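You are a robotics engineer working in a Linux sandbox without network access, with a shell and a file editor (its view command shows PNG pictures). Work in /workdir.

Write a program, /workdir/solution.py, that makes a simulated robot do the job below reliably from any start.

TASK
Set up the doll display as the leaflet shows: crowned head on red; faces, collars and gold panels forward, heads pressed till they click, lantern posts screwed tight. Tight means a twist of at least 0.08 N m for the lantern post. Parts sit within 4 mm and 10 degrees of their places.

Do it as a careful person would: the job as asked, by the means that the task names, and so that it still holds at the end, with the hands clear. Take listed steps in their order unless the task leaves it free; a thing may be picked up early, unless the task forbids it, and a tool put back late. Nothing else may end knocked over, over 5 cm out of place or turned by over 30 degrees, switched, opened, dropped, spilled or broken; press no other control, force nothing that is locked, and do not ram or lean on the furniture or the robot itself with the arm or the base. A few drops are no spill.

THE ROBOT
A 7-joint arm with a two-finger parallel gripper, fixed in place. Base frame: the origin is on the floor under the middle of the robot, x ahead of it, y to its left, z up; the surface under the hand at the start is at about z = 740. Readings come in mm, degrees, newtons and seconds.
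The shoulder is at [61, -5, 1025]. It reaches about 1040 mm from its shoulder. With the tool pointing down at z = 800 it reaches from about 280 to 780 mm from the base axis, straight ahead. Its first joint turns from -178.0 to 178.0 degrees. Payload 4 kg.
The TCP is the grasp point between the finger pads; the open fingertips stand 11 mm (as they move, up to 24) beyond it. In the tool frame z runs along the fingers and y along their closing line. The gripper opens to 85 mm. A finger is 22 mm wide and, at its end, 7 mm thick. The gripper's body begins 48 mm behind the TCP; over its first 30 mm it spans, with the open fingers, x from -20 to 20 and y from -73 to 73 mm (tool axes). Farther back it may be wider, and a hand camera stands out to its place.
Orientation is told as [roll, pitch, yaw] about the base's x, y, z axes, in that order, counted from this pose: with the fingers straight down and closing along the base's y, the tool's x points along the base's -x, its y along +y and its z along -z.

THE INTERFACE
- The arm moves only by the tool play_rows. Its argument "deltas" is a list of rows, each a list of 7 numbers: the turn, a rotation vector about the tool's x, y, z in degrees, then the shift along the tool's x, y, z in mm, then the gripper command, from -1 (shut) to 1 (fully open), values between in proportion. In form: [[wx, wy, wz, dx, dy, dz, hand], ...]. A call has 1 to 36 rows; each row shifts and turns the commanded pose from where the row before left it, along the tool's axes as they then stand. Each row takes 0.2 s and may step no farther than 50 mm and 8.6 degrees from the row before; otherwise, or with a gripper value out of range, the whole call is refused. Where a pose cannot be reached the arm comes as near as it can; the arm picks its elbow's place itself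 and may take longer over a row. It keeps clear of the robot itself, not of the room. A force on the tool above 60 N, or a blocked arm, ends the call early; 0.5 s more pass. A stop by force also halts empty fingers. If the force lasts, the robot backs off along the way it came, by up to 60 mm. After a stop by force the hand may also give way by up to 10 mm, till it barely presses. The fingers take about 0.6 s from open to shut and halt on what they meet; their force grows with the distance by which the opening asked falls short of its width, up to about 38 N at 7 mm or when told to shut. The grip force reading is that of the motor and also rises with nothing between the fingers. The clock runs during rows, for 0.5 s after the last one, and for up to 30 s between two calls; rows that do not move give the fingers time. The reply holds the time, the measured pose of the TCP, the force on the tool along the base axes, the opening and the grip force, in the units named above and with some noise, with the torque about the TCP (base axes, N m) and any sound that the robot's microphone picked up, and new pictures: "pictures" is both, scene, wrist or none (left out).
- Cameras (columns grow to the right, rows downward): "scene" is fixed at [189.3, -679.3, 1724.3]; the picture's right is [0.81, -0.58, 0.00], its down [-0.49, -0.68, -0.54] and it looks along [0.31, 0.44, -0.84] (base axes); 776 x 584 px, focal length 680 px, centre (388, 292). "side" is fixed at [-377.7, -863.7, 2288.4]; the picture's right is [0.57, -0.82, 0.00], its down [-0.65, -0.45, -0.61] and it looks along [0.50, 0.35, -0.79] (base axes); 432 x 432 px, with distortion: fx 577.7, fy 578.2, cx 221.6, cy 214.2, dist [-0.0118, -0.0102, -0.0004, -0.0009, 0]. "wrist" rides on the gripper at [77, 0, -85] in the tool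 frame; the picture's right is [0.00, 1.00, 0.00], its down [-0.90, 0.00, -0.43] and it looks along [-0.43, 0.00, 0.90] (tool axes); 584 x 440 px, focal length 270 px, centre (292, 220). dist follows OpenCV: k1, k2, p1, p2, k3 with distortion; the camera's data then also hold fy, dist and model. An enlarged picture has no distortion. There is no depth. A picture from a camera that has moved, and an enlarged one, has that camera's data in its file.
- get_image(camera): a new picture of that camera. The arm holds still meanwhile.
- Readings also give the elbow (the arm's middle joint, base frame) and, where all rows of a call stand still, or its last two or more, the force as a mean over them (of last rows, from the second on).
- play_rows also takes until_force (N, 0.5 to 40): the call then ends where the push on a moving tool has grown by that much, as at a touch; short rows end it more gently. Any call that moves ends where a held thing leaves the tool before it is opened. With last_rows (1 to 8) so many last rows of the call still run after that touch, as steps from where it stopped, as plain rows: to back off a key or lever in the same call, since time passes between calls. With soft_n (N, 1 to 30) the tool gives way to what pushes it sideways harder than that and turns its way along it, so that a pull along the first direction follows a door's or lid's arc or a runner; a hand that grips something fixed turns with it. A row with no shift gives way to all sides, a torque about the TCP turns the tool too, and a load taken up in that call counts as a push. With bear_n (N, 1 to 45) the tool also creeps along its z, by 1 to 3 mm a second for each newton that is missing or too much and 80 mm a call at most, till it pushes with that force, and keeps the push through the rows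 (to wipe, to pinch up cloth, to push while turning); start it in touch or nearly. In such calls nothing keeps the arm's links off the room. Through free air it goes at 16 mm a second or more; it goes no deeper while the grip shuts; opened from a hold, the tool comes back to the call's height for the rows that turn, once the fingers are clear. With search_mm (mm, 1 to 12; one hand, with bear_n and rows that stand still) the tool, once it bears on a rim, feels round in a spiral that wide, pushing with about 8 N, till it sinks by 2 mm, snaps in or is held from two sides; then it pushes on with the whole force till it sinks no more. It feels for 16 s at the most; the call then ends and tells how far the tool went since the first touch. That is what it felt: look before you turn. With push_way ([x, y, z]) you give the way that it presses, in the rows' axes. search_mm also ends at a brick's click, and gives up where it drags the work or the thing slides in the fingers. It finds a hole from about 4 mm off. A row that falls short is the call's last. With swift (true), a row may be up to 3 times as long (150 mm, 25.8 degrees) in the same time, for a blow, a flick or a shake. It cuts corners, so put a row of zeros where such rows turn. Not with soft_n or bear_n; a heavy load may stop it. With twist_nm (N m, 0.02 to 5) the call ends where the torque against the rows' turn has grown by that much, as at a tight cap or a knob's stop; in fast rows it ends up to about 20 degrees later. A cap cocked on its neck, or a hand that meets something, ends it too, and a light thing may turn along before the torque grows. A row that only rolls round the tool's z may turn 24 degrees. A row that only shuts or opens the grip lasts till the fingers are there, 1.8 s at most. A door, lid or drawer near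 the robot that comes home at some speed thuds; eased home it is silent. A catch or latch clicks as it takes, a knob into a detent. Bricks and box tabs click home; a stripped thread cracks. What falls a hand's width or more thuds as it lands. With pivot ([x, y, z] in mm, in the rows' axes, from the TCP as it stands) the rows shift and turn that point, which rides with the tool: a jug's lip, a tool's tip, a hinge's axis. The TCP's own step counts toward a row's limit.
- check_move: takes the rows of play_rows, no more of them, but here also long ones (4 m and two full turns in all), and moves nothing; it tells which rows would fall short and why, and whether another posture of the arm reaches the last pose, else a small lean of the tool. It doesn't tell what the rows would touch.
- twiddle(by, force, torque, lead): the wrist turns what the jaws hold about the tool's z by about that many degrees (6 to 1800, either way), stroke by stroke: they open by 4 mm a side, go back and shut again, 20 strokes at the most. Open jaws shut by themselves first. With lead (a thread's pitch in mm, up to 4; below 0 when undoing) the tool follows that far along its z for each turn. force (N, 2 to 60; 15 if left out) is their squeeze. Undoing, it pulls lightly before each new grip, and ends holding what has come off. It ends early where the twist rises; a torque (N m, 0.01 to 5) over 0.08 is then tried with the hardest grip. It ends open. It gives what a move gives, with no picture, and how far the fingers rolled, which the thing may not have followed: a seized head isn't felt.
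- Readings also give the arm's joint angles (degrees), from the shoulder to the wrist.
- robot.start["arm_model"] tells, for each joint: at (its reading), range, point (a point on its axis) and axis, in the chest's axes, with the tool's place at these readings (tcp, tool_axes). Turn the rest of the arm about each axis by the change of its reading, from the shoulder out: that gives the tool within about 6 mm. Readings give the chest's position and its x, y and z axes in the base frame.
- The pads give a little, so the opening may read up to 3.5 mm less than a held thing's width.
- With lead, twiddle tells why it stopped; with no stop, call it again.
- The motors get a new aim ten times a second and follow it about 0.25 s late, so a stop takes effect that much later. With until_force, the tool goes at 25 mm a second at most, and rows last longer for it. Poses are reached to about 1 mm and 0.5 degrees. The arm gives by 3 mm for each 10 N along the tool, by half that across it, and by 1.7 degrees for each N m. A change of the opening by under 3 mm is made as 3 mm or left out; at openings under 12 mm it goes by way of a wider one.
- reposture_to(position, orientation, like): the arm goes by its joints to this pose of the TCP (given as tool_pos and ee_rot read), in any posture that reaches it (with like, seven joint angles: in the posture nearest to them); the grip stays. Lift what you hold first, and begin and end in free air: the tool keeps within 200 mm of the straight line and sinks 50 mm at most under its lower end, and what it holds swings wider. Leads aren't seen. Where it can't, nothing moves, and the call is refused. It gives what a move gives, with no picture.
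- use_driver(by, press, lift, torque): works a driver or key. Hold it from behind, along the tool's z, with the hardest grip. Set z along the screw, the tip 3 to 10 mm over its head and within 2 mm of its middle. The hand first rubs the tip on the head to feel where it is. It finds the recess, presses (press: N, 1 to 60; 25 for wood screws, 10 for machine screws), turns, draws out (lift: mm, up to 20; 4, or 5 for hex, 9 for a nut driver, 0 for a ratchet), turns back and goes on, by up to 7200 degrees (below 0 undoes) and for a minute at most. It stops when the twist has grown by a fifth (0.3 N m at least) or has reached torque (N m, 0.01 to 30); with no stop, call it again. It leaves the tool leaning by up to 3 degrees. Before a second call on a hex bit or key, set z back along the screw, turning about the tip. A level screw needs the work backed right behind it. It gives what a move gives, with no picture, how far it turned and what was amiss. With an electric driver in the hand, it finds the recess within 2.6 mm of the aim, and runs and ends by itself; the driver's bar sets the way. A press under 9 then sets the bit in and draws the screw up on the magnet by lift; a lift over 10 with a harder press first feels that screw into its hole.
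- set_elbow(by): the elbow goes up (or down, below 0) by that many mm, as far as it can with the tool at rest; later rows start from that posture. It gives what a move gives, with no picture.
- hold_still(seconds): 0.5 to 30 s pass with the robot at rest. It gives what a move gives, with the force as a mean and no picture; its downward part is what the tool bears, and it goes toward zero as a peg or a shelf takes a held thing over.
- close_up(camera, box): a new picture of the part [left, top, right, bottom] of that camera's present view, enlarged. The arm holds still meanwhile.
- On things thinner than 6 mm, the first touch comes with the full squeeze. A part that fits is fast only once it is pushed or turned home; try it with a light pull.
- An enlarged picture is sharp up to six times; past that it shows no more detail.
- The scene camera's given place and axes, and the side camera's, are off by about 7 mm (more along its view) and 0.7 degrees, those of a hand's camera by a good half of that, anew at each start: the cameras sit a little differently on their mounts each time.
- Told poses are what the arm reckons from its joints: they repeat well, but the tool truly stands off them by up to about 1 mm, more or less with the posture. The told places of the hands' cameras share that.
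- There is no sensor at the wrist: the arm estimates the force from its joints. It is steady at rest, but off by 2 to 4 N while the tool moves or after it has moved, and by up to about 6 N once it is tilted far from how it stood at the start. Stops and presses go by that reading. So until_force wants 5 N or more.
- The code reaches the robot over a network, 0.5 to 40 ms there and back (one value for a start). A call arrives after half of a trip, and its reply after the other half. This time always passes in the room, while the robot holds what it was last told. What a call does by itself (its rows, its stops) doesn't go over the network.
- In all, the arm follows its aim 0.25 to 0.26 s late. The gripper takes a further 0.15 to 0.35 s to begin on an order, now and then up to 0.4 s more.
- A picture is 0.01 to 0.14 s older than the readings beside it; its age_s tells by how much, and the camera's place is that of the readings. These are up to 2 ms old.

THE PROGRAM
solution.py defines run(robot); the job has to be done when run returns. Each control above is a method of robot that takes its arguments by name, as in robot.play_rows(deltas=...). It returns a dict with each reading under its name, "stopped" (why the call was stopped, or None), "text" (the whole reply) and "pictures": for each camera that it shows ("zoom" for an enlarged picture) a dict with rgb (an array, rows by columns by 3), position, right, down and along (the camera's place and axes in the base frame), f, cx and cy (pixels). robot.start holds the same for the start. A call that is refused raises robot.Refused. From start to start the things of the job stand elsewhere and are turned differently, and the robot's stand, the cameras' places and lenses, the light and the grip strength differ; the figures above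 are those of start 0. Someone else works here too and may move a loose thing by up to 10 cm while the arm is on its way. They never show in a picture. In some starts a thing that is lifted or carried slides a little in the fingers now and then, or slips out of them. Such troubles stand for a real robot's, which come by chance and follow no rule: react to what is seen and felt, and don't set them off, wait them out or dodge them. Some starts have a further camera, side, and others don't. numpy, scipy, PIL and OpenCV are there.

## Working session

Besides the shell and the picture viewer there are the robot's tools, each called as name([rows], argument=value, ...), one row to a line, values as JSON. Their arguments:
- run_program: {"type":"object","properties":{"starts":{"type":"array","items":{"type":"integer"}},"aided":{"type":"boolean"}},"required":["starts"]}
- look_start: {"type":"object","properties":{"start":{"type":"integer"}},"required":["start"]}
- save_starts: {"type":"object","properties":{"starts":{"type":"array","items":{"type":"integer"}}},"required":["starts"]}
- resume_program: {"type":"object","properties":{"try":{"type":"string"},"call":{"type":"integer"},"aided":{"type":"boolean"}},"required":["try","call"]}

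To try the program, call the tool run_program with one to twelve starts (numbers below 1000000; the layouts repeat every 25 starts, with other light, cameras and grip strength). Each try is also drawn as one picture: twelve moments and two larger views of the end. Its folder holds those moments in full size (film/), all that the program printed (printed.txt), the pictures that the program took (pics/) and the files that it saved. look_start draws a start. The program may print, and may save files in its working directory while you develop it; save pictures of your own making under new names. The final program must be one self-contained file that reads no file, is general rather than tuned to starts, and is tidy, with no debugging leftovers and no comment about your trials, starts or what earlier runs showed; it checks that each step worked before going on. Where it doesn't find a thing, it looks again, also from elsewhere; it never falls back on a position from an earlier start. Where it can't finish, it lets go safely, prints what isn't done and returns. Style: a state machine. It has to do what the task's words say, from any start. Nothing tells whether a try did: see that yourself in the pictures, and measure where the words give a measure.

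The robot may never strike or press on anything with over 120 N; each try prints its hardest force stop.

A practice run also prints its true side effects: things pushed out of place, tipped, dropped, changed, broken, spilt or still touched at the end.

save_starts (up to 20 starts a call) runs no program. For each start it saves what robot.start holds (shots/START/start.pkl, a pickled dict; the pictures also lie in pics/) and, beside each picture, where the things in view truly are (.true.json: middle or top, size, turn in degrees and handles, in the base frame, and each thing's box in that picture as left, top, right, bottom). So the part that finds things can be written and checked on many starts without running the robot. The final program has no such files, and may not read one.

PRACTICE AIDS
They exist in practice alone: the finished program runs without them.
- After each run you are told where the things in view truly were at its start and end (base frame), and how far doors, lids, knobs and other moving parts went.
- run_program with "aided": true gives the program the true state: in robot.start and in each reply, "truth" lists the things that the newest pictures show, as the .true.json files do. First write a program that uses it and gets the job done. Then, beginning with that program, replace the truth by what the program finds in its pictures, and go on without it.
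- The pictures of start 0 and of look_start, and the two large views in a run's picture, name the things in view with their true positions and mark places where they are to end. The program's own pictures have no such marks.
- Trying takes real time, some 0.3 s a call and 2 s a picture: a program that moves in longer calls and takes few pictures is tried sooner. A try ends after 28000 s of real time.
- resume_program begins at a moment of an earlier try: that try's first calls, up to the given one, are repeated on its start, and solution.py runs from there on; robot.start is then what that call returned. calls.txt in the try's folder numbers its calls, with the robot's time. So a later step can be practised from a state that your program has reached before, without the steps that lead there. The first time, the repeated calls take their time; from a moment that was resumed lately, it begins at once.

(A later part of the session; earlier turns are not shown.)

```bash
cd /workdir && cat src/d_vision.py
```

```text
# ---------------------------------------------------------------------------- seeing
# A colour is told against the table's: log brightness, log red over green, log green over blue.

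COLOUR_AXES = np.array([[1 / 3, 1, 0], [1 / 3, -1, 1], [1 / 3, 0, -1]], np.float32)
COLOURS = {                                    # mean and spread
    "table": ((-0.05, 0.0, 0.01), (0.2, 0.035, 0.04)),
    "white": ((0.25, 0.06, 0.11), (0.22, 0.045, 0.055)),
    "black": ((-1.3, 0.03, 0.04), (0.42, 0.1, 0.08)),
    "wood": ((-0.1, 0.24, 0.36), (0.3, 0.09, 0.09)),
    "gold": ((-0.2, 0.22, 0.6), (0.45, 0.1, 0.22)),
    "gilt": ((-0.25, 0.2, 0.8), (0.3, 0.07, 0.13)),
    "felt": ((-0.74, 0.98, 0.0), (0.25, 0.17, 0.06)),
    "rush": ((-0.32, -0.03, 0.45), (0.22, 0.04, 0.08)),
    "red": ((-0.8, 1.1, 0.12), (0.45, 0.45, 0.15)),
    "blue": ((-0.7, -0.28, -0.45), (0.4, 0.17, 0.2)),
    "green": ((-0.7, -0.42, 0.5), (0.32, 0.2, 0.14)),
    "pink": ((0.0, 0.46, -0.05), (0.27, 0.13, 0.06)),
    "bark": ((-1.0, 0.22, 0.15), (0.35, 0.1, 0.1)),
}
MATERIALS = list(COLOURS)
FAIR = 0.3                                     # the least quality of a fit that confirms a thing
GOOD = 0.42                                    # the least with which a thing is newly found
CELL = 4.0
RANDOM = np.random.default_rng(0)


def likeness(colours, material):
    """From 0 to 1, how well colours (three planes) go with a material."""
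    distance = sum(((plane - mean) / spread) ** 2 for plane, mean, spread in zip(colours, *COLOURS[material]))
    return 1 / (1 + (distance / 6) ** 2)


class View:
    """A picture of the hand camera, with the pose of the tool and the opening of the fingers."""

    def __init__(self, picture, tool, gap, mount):
        self.rgb = cv2.GaussianBlur(picture["rgb"].astype(np.float32), (0, 0), 0.7)
        self.focal, self.centre = picture["f"], np.array([picture["cx"], picture["cy"]]) - 0.5
        self.tool, self.grains = tool, {}
        self.set_mount(mount)
        boxes = hand_boxes(gap)[:4]
        boxes[0, 0, 1], boxes[2, 0, 2], boxes[3, 1, 2] = gap / 2 - 1.4, -50, -48
        self.fingers = [Box(high - low, "black", shift(*(low + high)[:2] / 2 * [1, side], low[2]))
                        for low, high in boxes for side in (-1, 1)]
        self.inside = np.pad(np.ones(np.subtract(self.rgb.shape[:2], 6), bool), 3).ravel()
        self.open = self.inside & ~self.covered([apply(tool @ box.pose, box.corners) for box in self.fingers])

    def set_mount(self, mount):
        self.pose = self.tool @ mount
        self.local, self.eye = inverse(self.pose), self.pose[:3, 3]

    def project(self, points, local=None):
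        seen = apply(self.local if local is None else local, points)
        return self.centre + self.focal * seen[..., :2] / np.maximum(seen[..., 2:], 1)

    def scale(self, point):
        """Pixels for each mm at a point."""
        return self.focal / np.linalg.norm(point - self.eye)

    def covered(self, clouds):
        """The pixels within the hulls of these clouds of points."""
        mask = np.zeros(self.rgb.shape[:2], np.uint8)
        for cloud in clouds:
            cv2.fillConvexPoly(mask, cv2.convexHull(self.project(cloud).clip(-9000, 9000).astype(np.int32)), 1)
        return mask.ravel() > 0

    def cells(self, points, poses=np.eye(4)):
        """The pixels, counted row by row, of points at one pose or at many; on the border if they are outside."""
        frames = (self.local @ poses)[..., :3, :].astype(np.float32)
        seen = frames.reshape(-1, 4) @ np.c_[points, np.ones(len(points))].T.astype(np.float32)
        x, y, z = np.moveaxis(seen.reshape(frames.shape[:-1] + (len(points),)), -2, 0)
        scale, (rows, columns) = np.float32(self.focal) / np.maximum(z, 1), self.rgb.shape[:2]
        u, v = (self.centre + 0.5).astype(np.float32)
        return (y * scale + v).clip(0, rows - 1).astype(np.int32) * columns + (x * scale + u).clip(0, columns - 1).astype(np.int32)

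    def shows(self, points, things):
        """Which points are in the picture and hidden neither by the fingers nor by these things."""
        shown = self.inside[self.cells(points)]
        for solids, pose in [(self.fingers, self.tool)] + [(thing.kind.shape.solids, thing.pose) for thing in things]:
            local = inverse(pose)
            shown[shown] = ~hidden(solids, apply(local, points[shown]), apply(local, self.eye))
        return shown

    def table_tone(self, things=()):
        """The colour of the table in this picture, if enough of it shows."""
        x, y = np.mgrid[-900:900:7.0, -900:900:7.0].reshape(2, -1)
        near = (np.hypot(x, y) > 250) & (np.hypot(x, y) < 900)
        cells = self.cells(np.c_[x + SHOULDER[0], y, 0 * x + TABLE_Z][near])
        bare = self.open & ~self.covered([apply(thing.pose, thing.kind.shape.hull) for thing in things])
        tones = self.rgb.reshape(-1, 3)[cells[bare[cells]]]
        grey = (np.ptp(np.log(tones + 8), axis=1) < 0.35) & (tones.mean(axis=1) > 50)
        return np.median(tones[grey], axis=0) if grey.sum() > max(40, 0.15 * len(tones)) else None

    def set_tone(self, tone):
        """Given the table's colour, rates each pixel, in per cent, as each material."""
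        self.tone = tone
        self.colours = np.log((self.rgb / tone.astype(np.float32) + 0.06) / 1.06) @ COLOUR_AXES
        planes = self.colours.reshape(-1, 3).T.copy()
        self.ratings = np.array([100 * likeness(planes, material) for material in MATERIALS]).astype(np.int8)
        self.ratings[1:] -= self.ratings[0] // 2

    def grain(self, blur):
        """For each pixel, the direction across the edges near it (as a doubled angle) and how clear it is."""
        blur = 2.0 ** round(np.log2(np.clip(blur, 1, 16)))
        if blur not in self.grains:
            levels = cv2.GaussianBlur(self.colours * np.float32([1, 0.7, 0.7]), (0, 0), 0.5 * blur)
            dy, dx = (blur * np.gradient(levels, axis=k) for k in (0, 1))
            xx, yy, xy = (cv2.GaussianBlur(np.einsum("ijk,ijk->ij", a, b), (0, 0), 0.7 * blur).ravel()
                          for a, b in ((dx, dx), (dy, dy), (dx, dy)))
            self.grains[blur] = self.inside * (xx - yy + 2j * xy) / (xx + yy + 0.06 ** 2)
        return self.grains[blur]

    def normals(self, points, tangents):
        along = unit(self.project(points + 0.1 * tangents) - self.project(points))
        return np.c_[-along[:, 1], along[:, 0]]

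    def find_edges(self, points, tangents, reach):
        """Looks across the edges of a model for those of the picture, up to so many pixels away.
        Gives which were found, their pixels and their normals."""
        pixels, normals = self.project(points), self.normals(points, tangents)
        offsets = np.arange(-np.ceil(reach) - 1.5, np.ceil(reach) + 1.6, 0.5)
        profiles = 0
        for side in (-1.5, 0, 1.5):
            grid = (pixels + side * normals[:, ::-1] * [1, -1])[:, None] + offsets[:, None] * normals[:, None]
            profiles += cv2.remap(self.rgb, *np.moveaxis(grid, -1, 0).astype(np.float32), cv2.INTER_CUBIC) / 3
        slopes = np.linalg.norm(profiles[:, 2:] - profiles[:, :-2], axis=-1)
        left, middle, right, offsets = slopes[:, :-2], slopes[:, 1:-1], slopes[:, 2:], offsets[2:-2]
        merit = (middle >= left) * (middle > right) * (middle > 4) * middle * np.exp(-(offsets / reach) ** 2)
        best = np.arange(len(points)), merit.argmax(axis=1)
        curvature = np.minimum(left - 2 * middle + right, -1e-6)[best]
        offset = offsets[best[1]] + 0.25 * (left - right)[best] / curvature
        return (merit[best] > 0) & (abs(offset) < reach), pixels + offset[:, None] * normals, normals


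class Patches:
    """Spots of known colour on a thing and on what it holds, in its frame."""

    def __init__(self, thing, riders, count, view=None, others=()):
        """There are about so many of them. Given a view, only those that show in it are kept."""
        spacing = 2.0 ** np.clip(np.round(np.log2(2.2 * thing.kind.shape.radius / np.sqrt(count))), 0, 4)
        rows, materials = [], []
        for member, place in [(thing, np.eye(4))] + [(rider, rider.place) for rider in riders]:
            points, normals, areas, names = member.kind.shape.surface(spacing)
            rows.append(np.c_[apply(place, points), normals @ place[:3, :3].T, areas])
            materials += list(names)
        rows, keep = np.vstack(rows), np.array(materials) != "any"
        keep &= RANDOM.random(len(rows)) < count / len(rows)
        if view is not None:
            points = apply(thing.pose, rows[:, :3])
            facing = np.sum(rows[:, 3:6] @ thing.pose[:3, :3].T * unit(view.eye - points), axis=1)
            keep &= facing > 0.2
            total = rows[keep, 6] @ facing[keep]
            keep[keep] = view.shows(points[keep], [thing, *riders, *others])
            self.share = rows[keep, 6] @ facing[keep] / (total + 1e-6)
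        self.points, self.normals, self.areas = (rows[keep, k].astype(np.float32) for k in (np.s_[:3], np.s_[3:6], 6))
        self.materials = np.array([MATERIALS.index(name) for name in np.array(materials)[keep]], int)
        self.sighted, self.plain = view is not None, thing.kind.plain

    def agreement(self, poses, view):
        """For each pose, the sum of how well the colours agree, and the sum of the weights."""
        eyes = np.einsum("nji,nj->ni", poses[:, :3, :3], view.eye - poses[:, :3, 3]).astype(np.float32)
        facing = (eyes @ self.normals.T - np.sum(self.points * self.normals, axis=1)) / np.linalg.norm(eyes, axis=1)[:, None]
        cells = view.cells(self.points, poses)
        weights = np.maximum(facing - 0.15, 0) * (view.inside if self.sighted else view.open)[cells]
        return np.array([weights * view.ratings[self.materials, cells] @ self.areas / 100 / self.plain, weights @ self.areas])


class Sight:
    """What a view should show of a thing near its present pose."""

    def __init__(self, thing, view, things):
        others = [other for other in things if other is not thing and may_hide(other, thing, view.eye)]
        riders = riders_of(thing, things)
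        self.view, self.patches = view, Patches(thing, riders, 1500, view, others)
        lines = []
        for member in [thing] + riders * (thing.kind is RACK):
            points, tangents = member.kind.shape.edges(apply(inverse(member.pose), view.eye))
            shown = view.shows(apply(member.pose, points), [other for other in [thing] + others if other is not member])
            place = inverse(thing.pose) @ member.pose
            lines.append((apply(place, points[shown]), tangents[shown] @ place[:3, :3].T))
        self.points, self.tangents = (np.vstack(column) for column in zip(*lines))
        self.scale, self.turned = view.scale(thing.centre), self.tangents @ thing.pose[:3, :3].T
        self.across = (view.normals(apply(thing.pose, self.points), self.turned) @ [1, -1j]) ** 2
        self.extent = len(np.unique(view.project(apply(thing.pose, self.points)) // (2.5 * self.scale), axis=0))
        self.weight = self.patches.agreement(thing.pose[None], view)[1] + 1e-6

    def merit(self, poses, blur):
        """For each pose, how well the colours and how well the edges (blurred by so many mm) agree.
        A pose in which less of the thing shows gains nothing by that."""
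        agreed, weight = self.patches.agreement(poses, self.view)
        step = len(self.points) // 250 + 1
        edges = np.real(self.view.grain(blur * self.scale)[self.view.cells(self.points[::step], poses)] * self.across[::step])
        return np.array([(agreed + 0.4 * (self.weight - weight)) / self.weight, edges.mean(axis=1)])

    def match(self, pose, reach):
        """The model's points that have an edge in the picture, with its pixels and normals."""
        found, pixels, normals = self.view.find_edges(apply(pose, self.points), self.turned, reach)
        return self.points[found], pixels[found], normals[found]

    def snugness(self, pose):
        """How much of the model's edges lies right on edges of the picture."""
        points, pixels, normals = self.match(pose, max(2.0, 0.4 * self.scale))
        misses = np.sum((pixels - self.view.project(apply(pose, points))) * normals, axis=1) / max(0.5, 0.12 * self.scale)
        return np.sum(1 / (1 + misses ** 2)) / len(self.points) * np.sqrt(self.extent)


def riders_of(thing, things):
    return [other for other in things if other.holder is thing]


def may_hide(other, thing, eye):
    a, b = other.centre - eye, thing.centre - eye
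    widths = [np.degrees(np.arcsin(min(1, t.kind.shape.radius / np.linalg.norm(ray)))) for t, ray in ((other, a), (thing, b))]
    return angle_between(a, b) < sum(widths) or max(widths) == 90


def by_sight(thing, views):
    """The views, with those first that show a thing whole and large."""
    def worth(view):
        return np.mean(view.open[view.cells(thing.kind.shape.hull, thing.pose)]) ** 2 * view.scale(thing.centre)

    return sorted(views, key=worth, reverse=True)


def sights(thing, views, things, most):
    seen = [Sight(thing, view, things) for view in by_sight(thing, views)[:most + 1]]
    seen = [sight for sight in seen if sight.patches.share > (0.02 if thing.kind is PLINTH else 0.15) and len(sight.points) > 12]
    return sorted(seen, key=lambda sight: -sight.patches.share * sight.scale)[:most]


def fit(thing, views, things, spread, frame=None, most=3):
    """Moves a thing to where its model agrees best with the views, and tells how well, from 0 to 1.
    spread tells how far off it may be along and about the axes of the frame."""
    frame = free_frame(thing) if frame is None else frame
    spread, rest = np.array(spread) + 1e-4, inverse(frame) @ thing.pose
    radius = thing.kind.shape.radius

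    def at(steps):
        return frame @ motion(steps) @ rest

    step, scatter, extents = np.zeros(6), np.diag(spread ** 2), []
    for stage in range(3):
        seen = sights(thing, views, things, most)
        if not seen:
            return 0.0
        extents.append(np.mean([sight.extent for sight in seen]))
        weights = np.array([sight.patches.share for sight in seen])
        weights /= weights.sum()
        blur = max(0.3, 0.4 * max(*spread[:3], np.radians(max(spread[3:])) * radius / 2) / 4 ** stage)
        for _ in range(5 * (stage < 2)):
            steps = step + RANDOM.normal(size=(90, 6)) @ np.linalg.cholesky(scatter).T
            merit = sum(w * sight.merit(at(steps), blur).sum(axis=0) for w, sight in zip(weights, seen))
            best = steps[np.argsort(0.01 * np.sum((steps / spread) ** 2, axis=1) - merit)[:12]]
            step, scatter = best.mean(axis=0), 0.3 * scatter + 0.9 * np.cov(best.T)
        thing.pose = at(step)
    for reach in (1.0, 0.7, 0.5, 0.4):
        information, pull = np.diag(spread ** -2), -step / spread ** 2
        poses = at(step + np.vstack([np.zeros(6), 0.01 * np.eye(6)]))
        for sight in seen:
            span = reach * max(3.5, 1.5 * sight.scale)
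            points, pixels, normals = sight.match(poses[0], span)
            misses = np.array([np.sum((pixels - sight.view.project(apply(pose, points))) * normals, axis=1) for pose in poses])
            slopes = (misses[0] - misses[1:]) / 0.01
            trust = 1 / (1 + (3 * misses[0] / span) ** 2) ** 2 / span ** 2
            information += slopes * trust @ slopes.T
            pull += slopes * trust @ misses[0]
        step = step + np.linalg.solve(information, pull)
    thing.pose = at(step)
    merit = sum(w * sight.merit(thing.pose[None], 0.4)[:, 0] for w, sight in zip(weights, seen))
    return np.sqrt(np.prod(np.maximum(merit, 0)) * min(1, extents[-1] / extents[0]))


def best_fit(thing, views, things, spreads, frame=None):
    """Fits a thing with each of these spreads, and keeps the first result unless a later one is clearly better."""
    start, quality, pose = thing.pose, 0.0, thing.pose
    for spread in spreads:
        thing.pose = start
        trial = fit(thing, views, things, spread, frame)
        if trial > 1.08 * quality:
            quality, pose = trial, thing.pose
    thing.pose = pose
    return quality


def fit_held(part, view, things, grip):
    """Fits a part that is in the fingers, where it may have slid or swung."""
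    def frame():
        return shift(*apply(part.pose, (0, 0, grip.height)) - view.tool[:3, 3]) @ view.tool

    start, pivot, results = part.pose, frame(), [(0.0, 0.0, part.pose)]
    for sunk, swung in ((0, 0), (0, 12), (0, -12), (5, 0), (10, 0), (5, 25), (5, -25), (16, 0)):
        part.pose = raised(pivot @ turn("y", swung) @ inverse(pivot) @ start, -sunk)
        if sunk or swung:
            fit(part, [view], things, (3, 0.7, 3, 2, 7, 2), frame())
        quality = fit(part, [view], things, (1.5, 0.7, 1.5, 2, 3, 2), frame())
        for sight in sights(part, [view], things, 1):
            results.append((sight.snugness(part.pose) * quality * (1 if sunk or swung else 1.25), quality, part.pose))
    _, quality, part.pose = max(results, key=lambda result: result[0])
    return quality


def spin(thing, views, things, step=5):
    """Turns a thing about its own axis to where its colours agree best."""
    poses = np.array([thing.pose @ turn("z", angle) for angle in range(0, 360, step)])
    patches = Patches(thing, riders_of(thing, things), 6000)
    agreed, weight = sum(patches.agreement(poses, view) for view in views)
    thing.pose = poses[np.argmax(agreed / (weight + 1e-6))]


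def pinpoint(part, views, things):
    """Fits a part that rests near its present pose, but may be turned anyhow about its own axis."""
    for _ in range(2 if part.kind.period == 360 and part.kind is not PANEL else 0):
        spin(part, views, things)
        fit(part, views, things, leeway(part, 1.5, 5))
    return fit(part, views, things, leeway(part, 1, 3))


def is_gone(thing, view, things):
    """Whether a view shows that a thing is no longer in its place."""
    return any(sight.patches.share > 0.4 and sight.scale > 0.55 and sight.merit(thing.pose[None], 2.0).sum() < 0.35
               for sight in sights(thing, [view], things, 1))


def free_frame(thing):
    """An upright frame at the point about which a thing turns; its x runs along the axis of one that lies."""
    pivot = apply(thing.pose, (0, 0, thing.kind.grips[-1].height)) if thing.kind.grips else thing.centre
    return shift(*pivot) @ turn("z", heading(thing.pose[:3, 2 if 30 < lean(thing.pose) < 150 else 0]))


def leeway(thing, shift_by, turn_by):
    """The spread for fitting a thing that rests on something."""
    if 30 < lean(thing.pose) < 150:
        rolls = thing.kind.period == 360 and thing.kind is not PANEL
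        return shift_by, shift_by, 0.5, 2 * turn_by * rolls, 1.0 + 0.5 * turn_by * rolls, turn_by
    return shift_by, shift_by, 0, 0, 0, turn_by * (thing.kind.period > 0)


def ground(points, things):
    """The height of the flat top that lies under each point."""
    heights = np.full(np.shape(points)[:-1], TABLE_Z)
    for thing in things:
        if thing.kind in (PLINTH, BLOCK):
            above = (np.abs(apply(inverse(thing.pose), points)[..., :2]) < thing.kind.shape.bounds[1, :2]).all(axis=-1)
            heights = np.where(above, thing.pose[2, 3] + (20 if thing.kind is BLOCK else 0), heights)
    return heights


def recognise(thing, views, things, rests, reach):
    """Fits a thing that is near its present place, in any of these ways of resting and turned anyhow."""
    kind, (x, y, _) = thing.kind, apply(thing.pose, thing.kind.patch)
    patches, best_views = Patches(thing, riders_of(thing, things), 300), by_sight(thing, views)[:3]
    rests = np.array([shift(*-apply(rest, kind.patch)[:2]) @ rest for rest in rests])
    count, height = 3000, ground(thing.centre, [other for other in things if other is not thing])
    steps, ways = np.tile([x, y, height, 0, 0, 0], (count, 1)), RANDOM.integers(len(rests), size=count)
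    spread = np.array([reach, reach, 0, 0, 0, 360])
    for stage in range(3):
        steps = steps + RANDOM.normal(size=(count, 6)) * spread
        poses = motion(steps) @ rests[ways]
        agreed, weight = sum(patches.agreement(poses, view) for view in best_views)
        merit = agreed / (weight + 0.1 * weight.max() + 1e-6)
        order, count = np.argsort(-merit)[:150], 1500
        steps, ways = np.repeat(steps[order], 10, axis=0), np.repeat(ways[order], 10)
        spread = np.array([reach / 4, reach / 4, 0, 0, 0, 16]) / (1 + stage)
    tried, results = [], [(0.0, thing.pose)]
    for k in order[merit[order] > max(0.25, 0.85 * merit.max())]:
        if len(tried) < 4 and all(mismatch(kind, poses[k], pose)[1] > 40 for pose in tried):
            thing.pose = poses[k]
            tried.append(poses[k])
            results.append((fit(thing, views, things, leeway(thing, 2 + kind.shape.radius / 16, 10)), thing.pose))
    quality, thing.pose = max(results, key=lambda result: result[0])
    return quality


def floor_plan(height):
    """A grid of points over all that the arm reaches."""
    x, y = np.mgrid[-200:1100:CELL, -1000:1000:CELL]
    return np.stack([x, y, 0 * x + TABLE_Z + height], axis=-1)


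def table_outline(views):
    """The corners of the table's top, as far as the views show it."""
    grid, sums = floor_plan(0), 0
    for view in views:
        cells = view.cells(grid.reshape(-1, 3)).reshape(grid.shape[:2])
        sums += view.open[cells] * (view.ratings[0, cells] - 50.0)
    labels, _ = ndimage.label(ndimage.binary_opening(sums > 25, iterations=4))
    largest = np.bincount(labels[labels > 0], minlength=2).argmax()
    return cv2.convexHull(grid[labels == largest, :2].astype(np.float32))


def inset(table, point):
    """How far a point lies within the table's outline."""
    return cv2.pointPolygonTest(table, (float(point[0]), float(point[1])), True)


def explained(view, things):
    """For each pixel, from 0 to 1, how surely it shows the table or one of these things."""
    clouds = [apply(thing.pose, thing.kind.shape.hull) for thing in things if thing.kind is not PLINTH]
    known = view.ratings[0] / 100
    for pose in [thing.pose for thing in things if thing.kind is PLINTH]:
        felt = view.covered([apply(pose, rectangle(302, 162, np.eye(4))[0])])
        known = np.where(felt, view.ratings[MATERIALS.index("felt")] / 70, known + view.covered([apply(pose, PLINTH.shape.hull)]))
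        clouds += [apply(pose, solid.surface(8.0)[0][:, :3]) for solid in PLINTH.shape.solids[1:]]
    return np.clip(known + view.covered(clouds), 0, 1)


def spots(kind, views, things, table):
    """Places where a patch of a kind's colour stands apart and is none of the known things, the best first."""
    grid = floor_plan(0)
    grid[..., 2] = ground(grid, things) + apply(kind.rests[0], kind.patch)[2] + 5
    sums = np.zeros((3, grid.size // 3))
    for view in views:
        cells = view.cells(grid.reshape(-1, 3))
        shown = view.open[cells]
        cells = cells[shown]
        known = explained(view, things)[cells]
        patch = np.maximum(view.ratings[MATERIALS.index(kind.colour), cells] / 100, 0) * (1 - known)
        sums[:, shown] += [patch, known, np.ones(len(known))]
    patch, known = (sums[:2] / np.maximum(sums[2], 1)).reshape(2, *grid.shape[:2])
    top = cv2.fillConvexPoly(np.zeros(patch.shape), ((table[:, 0] - grid[0, 0, :2]) / CELL)[:, ::-1].astype(np.int32), 1)
    patch, known = patch * top, np.maximum(known, 1 - top)
    span = int(min(kind.shape.radius + 20, 130) / CELL)
    response = ndimage.gaussian_filter(patch, kind.patch_radius / CELL / 2) * (0.05 + ndimage.uniform_filter(known, 2 * span) ** 2)
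    peaks = (response == ndimage.maximum_filter(response, span)) & (response > 0.01)
    return grid[peaks][np.argsort(-response[peaks])]


def overlap(thing, things):
    """The share of a thing's surface that lies within other things."""
    points = apply(thing.pose, thing.kind.shape.surface(4.0)[0][::3])
    points = (points + thing.centre) / 2
    return np.mean(np.any([solid.contains(apply(inverse(other.pose), points))
                           for other in things for solid in other.kind.shape.solids] + [points[:, 2] < TABLE_Z], axis=0))


def discover(lost, views, things, table, usual=True):
    """Looks for those of the things whose places are unknown, and places the ones that it finds."""
    options = []
    for kind, thing in {thing.kind: thing for thing in lost}.items():
        rests = kind.rests[:kind.usual] if usual else kind.rests
        for spot in spots(kind, views, present(things), table)[:sum(other.kind is kind for other in lost) + 4]:
            thing.place = shift(*spot[:2] - apply(rests[0], kind.patch)[:2], TABLE_Z) @ rests[0]
            options.append((recognise(thing, views, present(things), rests, 5 + kind.patch_radius / 3), kind, thing.place))
            thing.place = None
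    for quality, kind, pose in sorted(options, key=lambda option: -option[0]):
        thing = next((thing for thing in lost if thing.kind is kind and not thing.known), None)
        if thing and quality > GOOD and overlap(Thing(kind, pose), present(things)) < 0.2:
            thing.place = pose


def present(things):
    return [thing for thing in things if thing.known]


def calibrate(plinth, views, least):
    """The camera's true mount on the hand and the plinth's pose, from at least so many views of the plinth."""
    matches = []
    for view in views:
        seen = Thing(PLINTH, plinth.pose)
        if fit(seen, [view], [], (5, 5, 5, 0.4, 0.4, 1)) > FAIR:
            sight = Sight(seen, view, [])
            if sight.patches.share > 0.35:
                matches.append((view, *sight.match(seen.pose, 1.5)))
    if len(matches) < least:
        raise Trouble("the plinth did not show well enough to calibrate the camera")

    def model(x):
        return CAMERA @ motion(x[:6]), nudged(plinth.pose, [*x[6:8], 0, 0, 0, x[8]])

    def misses(x):
        mount, pose = model(x)
        rows = [np.sum((pixels - view.project(points, inverse(view.tool @ mount) @ pose)) * normals, axis=1)
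                for view, points, pixels, normals in matches]
        return np.concatenate(rows + [x / [1, 1, 1, 0.1, 0.1, 0.1, 9, 9, 9]])

    x = least_squares(misses, np.zeros(9), loss="soft_l1").x
    return model(x)


class Camera:
    """The camera on the hand."""

    def __init__(self, arm):
        self.arm, self.mount, self.tone = arm, CAMERA, np.full(3, 128.0)

    def wide(self, things):
        view = View(self.arm.picture(), self.arm.pose, self.arm.gap, self.mount)
        tone = view.table_tone(things)
        self.tone = self.tone if tone is None else tone
        view.set_tone(self.tone)
        return view

    def zoom(self, wide, thing):
        """An enlarged view of a thing, from where the wide one was taken."""
        pixels, size = wide.project(apply(thing.pose, thing.kind.shape.hull)), np.array(wide.rgb.shape[1::-1])
        extent = size * np.clip(np.max((np.ptp(pixels, axis=0) + 16 * wide.scale(thing.centre)) / size), 1 / 6, 1)
        corner = np.clip((pixels.min(axis=0) + pixels.max(axis=0) - extent) / 2, 0, size - extent)
        left, top, right, bottom = box = np.r_[corner, corner + extent].astype(int).tolist()
        view = View(self.arm.picture(box), self.arm.pose, self.arm.gap, self.mount)
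        view.set_tone(wide.tone * view.rgb.mean() / wide.rgb[top:bottom, left:right].mean())
        return view
```

```bash
cd /workdir && cat src/e_plan.py
```

```text
# ---------------------------------------------------------------------------- planning

NEAR = 1.5          # the least room between the fingers and anything else, at a part
FREE = 14.0         # the least room on the way
AMPLE = 35.0        # the room beyond which more makes no difference
CRUISE = 80.0       # the height above the table at which the fingers clear any loose part
APPROACH = 55.0     # the height from which a part is approached, and to which the hand withdraws
SLACK = 11.0        # how far the fingers open between two strokes of screwing
HOVER = 16.0        # how far above its holder a part is looked at
SWAY = np.array([10, 10, 7, 4, 5, 1.4])        # about how many mm the hand moves for a degree of each joint


class Obstacles:
    """The table and the surfaces of things."""

    def __init__(self, things):
        clouds = [apply(thing.pose, thing.kind.shape.surface(4.0)[0]) for thing in things]
        points = np.vstack([np.empty((0, 3))] + clouds).astype(np.float32)
        self.points = points[np.argsort(points[:, 2])]
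        self.x, self.y, self.z = self.points.T.copy()

    def room(self, pose, boxes):
        """The distance between boxes at a pose and the nearest obstacle, up to AMPLE."""
        low, high = extent(pose, boxes) + [[-AMPLE], [AMPLE]]
        level = slice(np.searchsorted(self.z, np.float32(low[2])), None)
        x, y = self.x[level], self.y[level]
        x, y, z = apply(inverse(pose), self.points[level][(x > low[0]) & (x < high[0]) & (y > low[1]) & (y < high[1])]).T
        y, room = np.abs(y), AMPLE + min(0, low[2] - TABLE_Z)
        for (x0, y0, z0), (x1, y1, z1) in boxes if len(x) else ():
            across = y - y1 if y0 <= 0 else np.maximum(y0 - y, y - y1)
            distance = np.maximum(np.maximum(np.maximum(x0 - x, x - x1), np.maximum(z0 - z, z - z1)), across)
            room = distance.min(initial=room)
        return room

    def arm_room(self, pose, gap):
        """The room for the hand and, if it is low, for the forearm."""
        room = self.room(pose, hand_boxes(gap))
        return room if lean(pose) > 145 or room < 0 else min(room, self.room(forearm_pose(posture(pose)), FOREARM_BOX))

    def room_above(self, pose, gap, least):
        """The least room for the hand as it rises from a pose."""
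        boxes, room = hand_boxes(gap), np.inf
        for rise in np.linspace(0, APPROACH, 6):
            room = min(room, self.room(raised(pose, rise), boxes))
            if room < least:
                break
        return room


def extent(pose, boxes):
    """The low and the high corner of the space that boxes at a pose take up."""
    spans = boxes.copy()
    spans[:, 0, 1] = -boxes[:, 1, 1]
    middle, half = apply(pose, spans.mean(axis=1)), (spans[:, 1] - spans[:, 0]) / 2 @ np.abs(pose[:3, :3].T)
    return np.array([(middle - half).min(axis=0), (middle + half).max(axis=0)])


class Roadmap:
    """Finds free ways for the hand, with these fingers' gap and this load: a part with its pose in the tool's frame."""

    def __init__(self, obstacles, gap, load=None):
        self.obstacles, self.gap, self.load = obstacles, gap, load
        self.postures, self.rooms, self.places, self.legs = [], [], [], {}

    def room(self, pose):
        room = self.obstacles.arm_room(pose, self.gap)
        return min(room, self.obstacles.room(pose @ self.load.pose, self.load.kind.shape.bounds[None])) if self.load else room

    def add(self, pose, least):
        """Makes a pose a stop of the map, if it is in reach and has so much room."""
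        room = self.room(pose)
        if least is not None and (room < least or np.isinf(strain(pose))):
            return False
        self.postures.append(posture(pose))
        self.rooms.append(room)
        self.places.append([*pose[:2, 3], extent(pose, hand_boxes(self.gap))[0, 2] - TABLE_Z])
        return True

    def leg(self, first, second):
        """The poses from one stop to another, a row apart and closer where there is little room, with the least room.
        The room may fall short of FREE only near a stop where it does."""
        a, b = self.postures[first], self.postures[second]
        coarse = [tool_pose(q) for q in np.linspace(a, b, 5)]
        steps = np.array([difference(p, q) for p, q in zip(coarse, coarse[1:])])
        length = 4.2 * np.linalg.norm(steps.reshape(-1, 2, 3) * [[1], [5.7]], axis=-1).max() + 1e-6
        poses, gone, rooms = [], 0.0, [self.rooms[first]]
        while gone < length:
            stride = np.clip(4 + 1.2 * rooms[-1], 8, 46)
            gone += (length - gone) / np.ceil((length - gone) / stride) + 1e-9
            poses.append(tool_pose(a + (b - a) * gone / length))
            rooms.append(self.room(poses[-1]))
            if rooms[-1] < min(FREE, self.rooms[first] - 1 + gone / 15, self.rooms[second] - 1 + (length - gone) / 15):
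                return None, 0
        return poses, min(rooms)

    def shortest(self, first, last):
        """The best way through the stops, whose legs are checked only as they come up. Low and tight legs count longer."""
        places = np.array(self.places)
        aside, lowness = cdist(places[:, :2], places[:, :2]), np.maximum(CRUISE - places[:, 2], 0) / 20
        lengths = cdist(self.postures * SWAY, self.postures * SWAY) + 5 + np.maximum(aside - 15, 0) * np.add.outer(lowness, lowness)

        def charge(pair):
            poses, room = self.legs[pair]
            lengths[pair] = lengths[pair] + (aside[pair] + 1) * max(FREE - room, 0) if poses else np.inf

        for pair in self.legs:
            charge(pair)
        for _ in range(150):
            before, stops = dijkstra(lengths, indices=first, return_predecessors=True)[1], [last]
            if before[last] < 0:
                break
            while stops[0] != first:
                stops.insert(0, before[stops[0]])
            fresh = [pair for pair in zip(stops, stops[1:]) if pair not in self.legs]
            if not fresh:
                return [pose for pair in zip(stops, stops[1:]) for pose in self.legs[pair][0]]
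            for pair in fresh:
                self.legs[pair] = self.leg(*pair)
                charge(pair)
        return None

    def route(self, start, end):
        """Tries with stops straight above both ends and with the arm drawn in; then adds stops at random."""
        for pose in (start, end):
            self.add(pose, None)
        for pose, room in zip((start, end), self.rooms):
            for height in (15, 35, 60, 90, 130, 180):
                if not self.add(raised(pose, height), min(room - 1, NEAR)):
                    break
            q = self.postures[-1] if height > 15 else posture(pose)
            for share in (0.15, 0.4, 1.0):
                self.add(tool_pose(q + share * (np.array([q[0], 10, 80, 0, 90, q[5]]) - q)), FREE)
        for _ in range(12):
            if path := self.shortest(0, 1):
                return path
            for _ in range(30):
                near = RANDOM.integers(len(self.postures)) if RANDOM.random() < 0.6 else RANDOM.integers(2)
                pose = tool_pose(self.postures[near] + RANDOM.normal(size=6) / SWAY * RANDOM.choice([15, 40, 100]))
                if lean(pose) > 105:
                    self.add(pose, min(FREE, self.rooms[near] + 2))
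        raise Trouble("there is no free way")


def viewpoints(target, distance, spin=0.0, tilts=(10, 20, 30, 40, 0)):
    """Poses within reach from which the camera sees a point, above the fingers."""
    for tilt in tilts:
        tool = tool_at((0, 0, 0), heading(target - SHOULDER) + 180, tilt) @ turn("z", spin)
        tool = shift(*target - apply(tool @ CAMERA, distance * unit(np.array([0, -0.3, 1.0])))) @ tool
        if np.isfinite(strain(tool)):
            yield tool


def survey_poses(offset=0.0):
    """An outer and an inner sweep, which show all of the table that the arm reaches."""
    bearings, poses = np.arange(-70, 81, 30) + offset, []
    for radius, distance, tilt, sweep in ((730, 440, 25, bearings), (450, 420, 10, bearings[::-1])):
        for angle in sweep:
            poses += viewpoints(apply(shift(*SHOULDER[:2]) @ turn("z", angle), (radius, 0, TABLE_Z)), distance, tilts=[tilt])
    return poses


@dataclass
class Transfer:
    grip: Grip
    grasp: np.ndarray  # the tool's pose in the part's frame
    goal: np.ndarray
    gaps: tuple        # the fingers' openings before the part is taken and after it is set down
    cost: float


def grasps(kind, pose):
    """The ways to grasp a part at this pose: their grips, the tool's poses in the part's frame, and their costs."""
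    up, grips, tools, costs = pose[2, :3], [], [], []
    level = heading(up) if np.hypot(up[0], up[1]) > 0.1 else 0.0
    for grip in kind.grips:
        pitches = [pitch for pitch in np.arange(-135, 136, 7.5) if grip.pitches[0] <= abs(pitch) <= grip.pitches[1]]
        yaw, pitch, cant = np.reshape(np.meshgrid(grip.yaws or level + np.arange(0, 360, 7.5), pitches, grip.cants), (3, -1))
        grips += [grip] * len(yaw)
        tools.append(grip.tool(yaw, pitch, cant))
        costs.append(grip.cost + np.abs(cant) / 15)
    return np.array(grips), np.vstack(tools), np.concatenate(costs)


def awkwardness(tools):
    """What speaks against working at these poses of the tool, and rising from them."""
    tilt, roll = 180 - lean(tools), np.abs(tools[..., 2, 1])
    cost = np.maximum(strain(tools), strain(raised(tools, APPROACH))) + tilt / 50 + (tilt / 40) ** 2 + 4 * roll
    return np.where((tilt < 66) & (roll < 0.55), cost, np.inf)


def stance(thing, tool, width, obstacles, least):
    """The best opening of the fingers round a part, and the room that they have then."""
    options, room = [(-np.inf, 0.0)], obstacles.arm_room(tool, width)
    if room >= least:
        own = Obstacles([thing])
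        for gap in sorted({min(width + slack, FULL_GAP) for slack in (7, 13, 22)}):
            within = own.room_above(tool, gap, least)
            if within >= least:
                options.append((min(room, within, obstacles.room_above(tool, gap, least) + 0.01 * within), gap))
    return max(options)[::-1]


def transfers(thing, goals, others, held=None, least=NEAR):
    """The ways to take a part and set it at one of these poses in one grasp, the best first.
    held is the grip of a part that is in the hand already."""
    kind, obstacles, goals, stances, found = thing.kind, Obstacles(others), np.array(goals), {}, []
    if held:
        grips, tools, costs = np.array([held]), inverse(thing.place)[None], np.zeros(1)
    else:
        grips, tools, costs = grasps(kind, thing.pose)
        costs = costs + awkwardness(thing.pose @ tools)
        grips, tools, costs = (column[np.isfinite(costs)] for column in (grips, tools, costs))
    costs = costs[:, None] + awkwardness(goals @ tools[:, None])

    def stance_at(pose, grasp, width):
        key = width, (pose @ grasp + 0.001).round(1).tobytes()
        if key not in stances:
            stances[key] = stance(Thing(kind, pose), pose @ grasp, width, obstacles, least)
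        return stances[key]

    blocked = np.zeros(len(grips), bool)
    for k, n in zip(*np.unravel_index(np.argsort(costs, axis=None)[:np.isfinite(costs).sum()], costs.shape)):
        while found and found[-1].cost < costs[k, n] + 0.5:
            yield found.pop()
        grip, usable = grips[k], False
        for rank, depth in enumerate(() if blocked[k] else grip.depths[:1 if held else None]):
            grasp = tools[k] @ shift(0, 0, depth - grip.depths[0])
            before = (0, AMPLE) if held else stance_at(thing.pose, grasp, grip.width)
            usable |= before[1] >= least
            if before[1] >= least and (after := stance_at(goals[n], grasp, grip.width))[1] >= least:
                cost = costs[k, n] + 0.3 * rank + sum(2 / max(room, 0.5) - 0.18 for _, room in (before, after))
                found.append(Transfer(grip, grasp, goals[n], (before[0] or after[0], after[0]), cost))
                found.sort(key=lambda transfer: -transfer.cost)
        blocked[k] = not usable
    yield from reversed(found)


def free_spots(near, things, table):
    """Two places on the table with room around them, in easy reach and not far from a point."""
    grid = floor_plan(0)[::5, ::5].reshape(-1, 3)
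    grid = grid[[inset(table, point) > 70 for point in grid]]
    clearance = KDTree(Obstacles(things).points[:, :2]).query(grid[:, :2])[0]
    worth = np.minimum(clearance, 110) - 0.25 * abs(np.linalg.norm((grid - SHOULDER)[:, :2], axis=1) - 520) \
        - 0.02 * np.linalg.norm(grid - near, axis=1)
    first = grid[worth.argmax()]
    return first, grid[(worth - 1000 * (np.linalg.norm(grid - first, axis=1) < 150)).argmax()]


def plan_strokes(post, others):
    """The pitch of the tool and its yaws, from first to last, for the strokes that screw a post down."""
    grip, obstacles, options = POST.grips[0], Obstacles(others), []
    boxes, yaws = hand_boxes(grip.width + SLACK), np.arange(720, 0, -7.5)
    for pitch in (0, 10, 20, 30, 37, -10, -20, -30, -37):
        tools = [post.pose @ grip.tool(yaw, pitch) for yaw in yaws[:48]]
        free = [np.isfinite(strain(tool)) and obstacles.room(tool, boxes) > 5 for tool in tools] * 2
        for first in range(48):
            if free[first] and np.isfinite(strain(raised(tools[first], APPROACH))):
                count = min((free[first:] + [False]).index(False), 37)
                options.append((count * (1 if pitch else 2.5) - 0.1 * abs(pitch), pitch, yaws[first:first + count]))
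    _, pitch, yaws = max(options, key=lambda option: option[0], default=(0, 0, ()))
    if len(yaws) < 5:
        raise Trouble("there is no room to turn the post")
    return pitch, yaws
```

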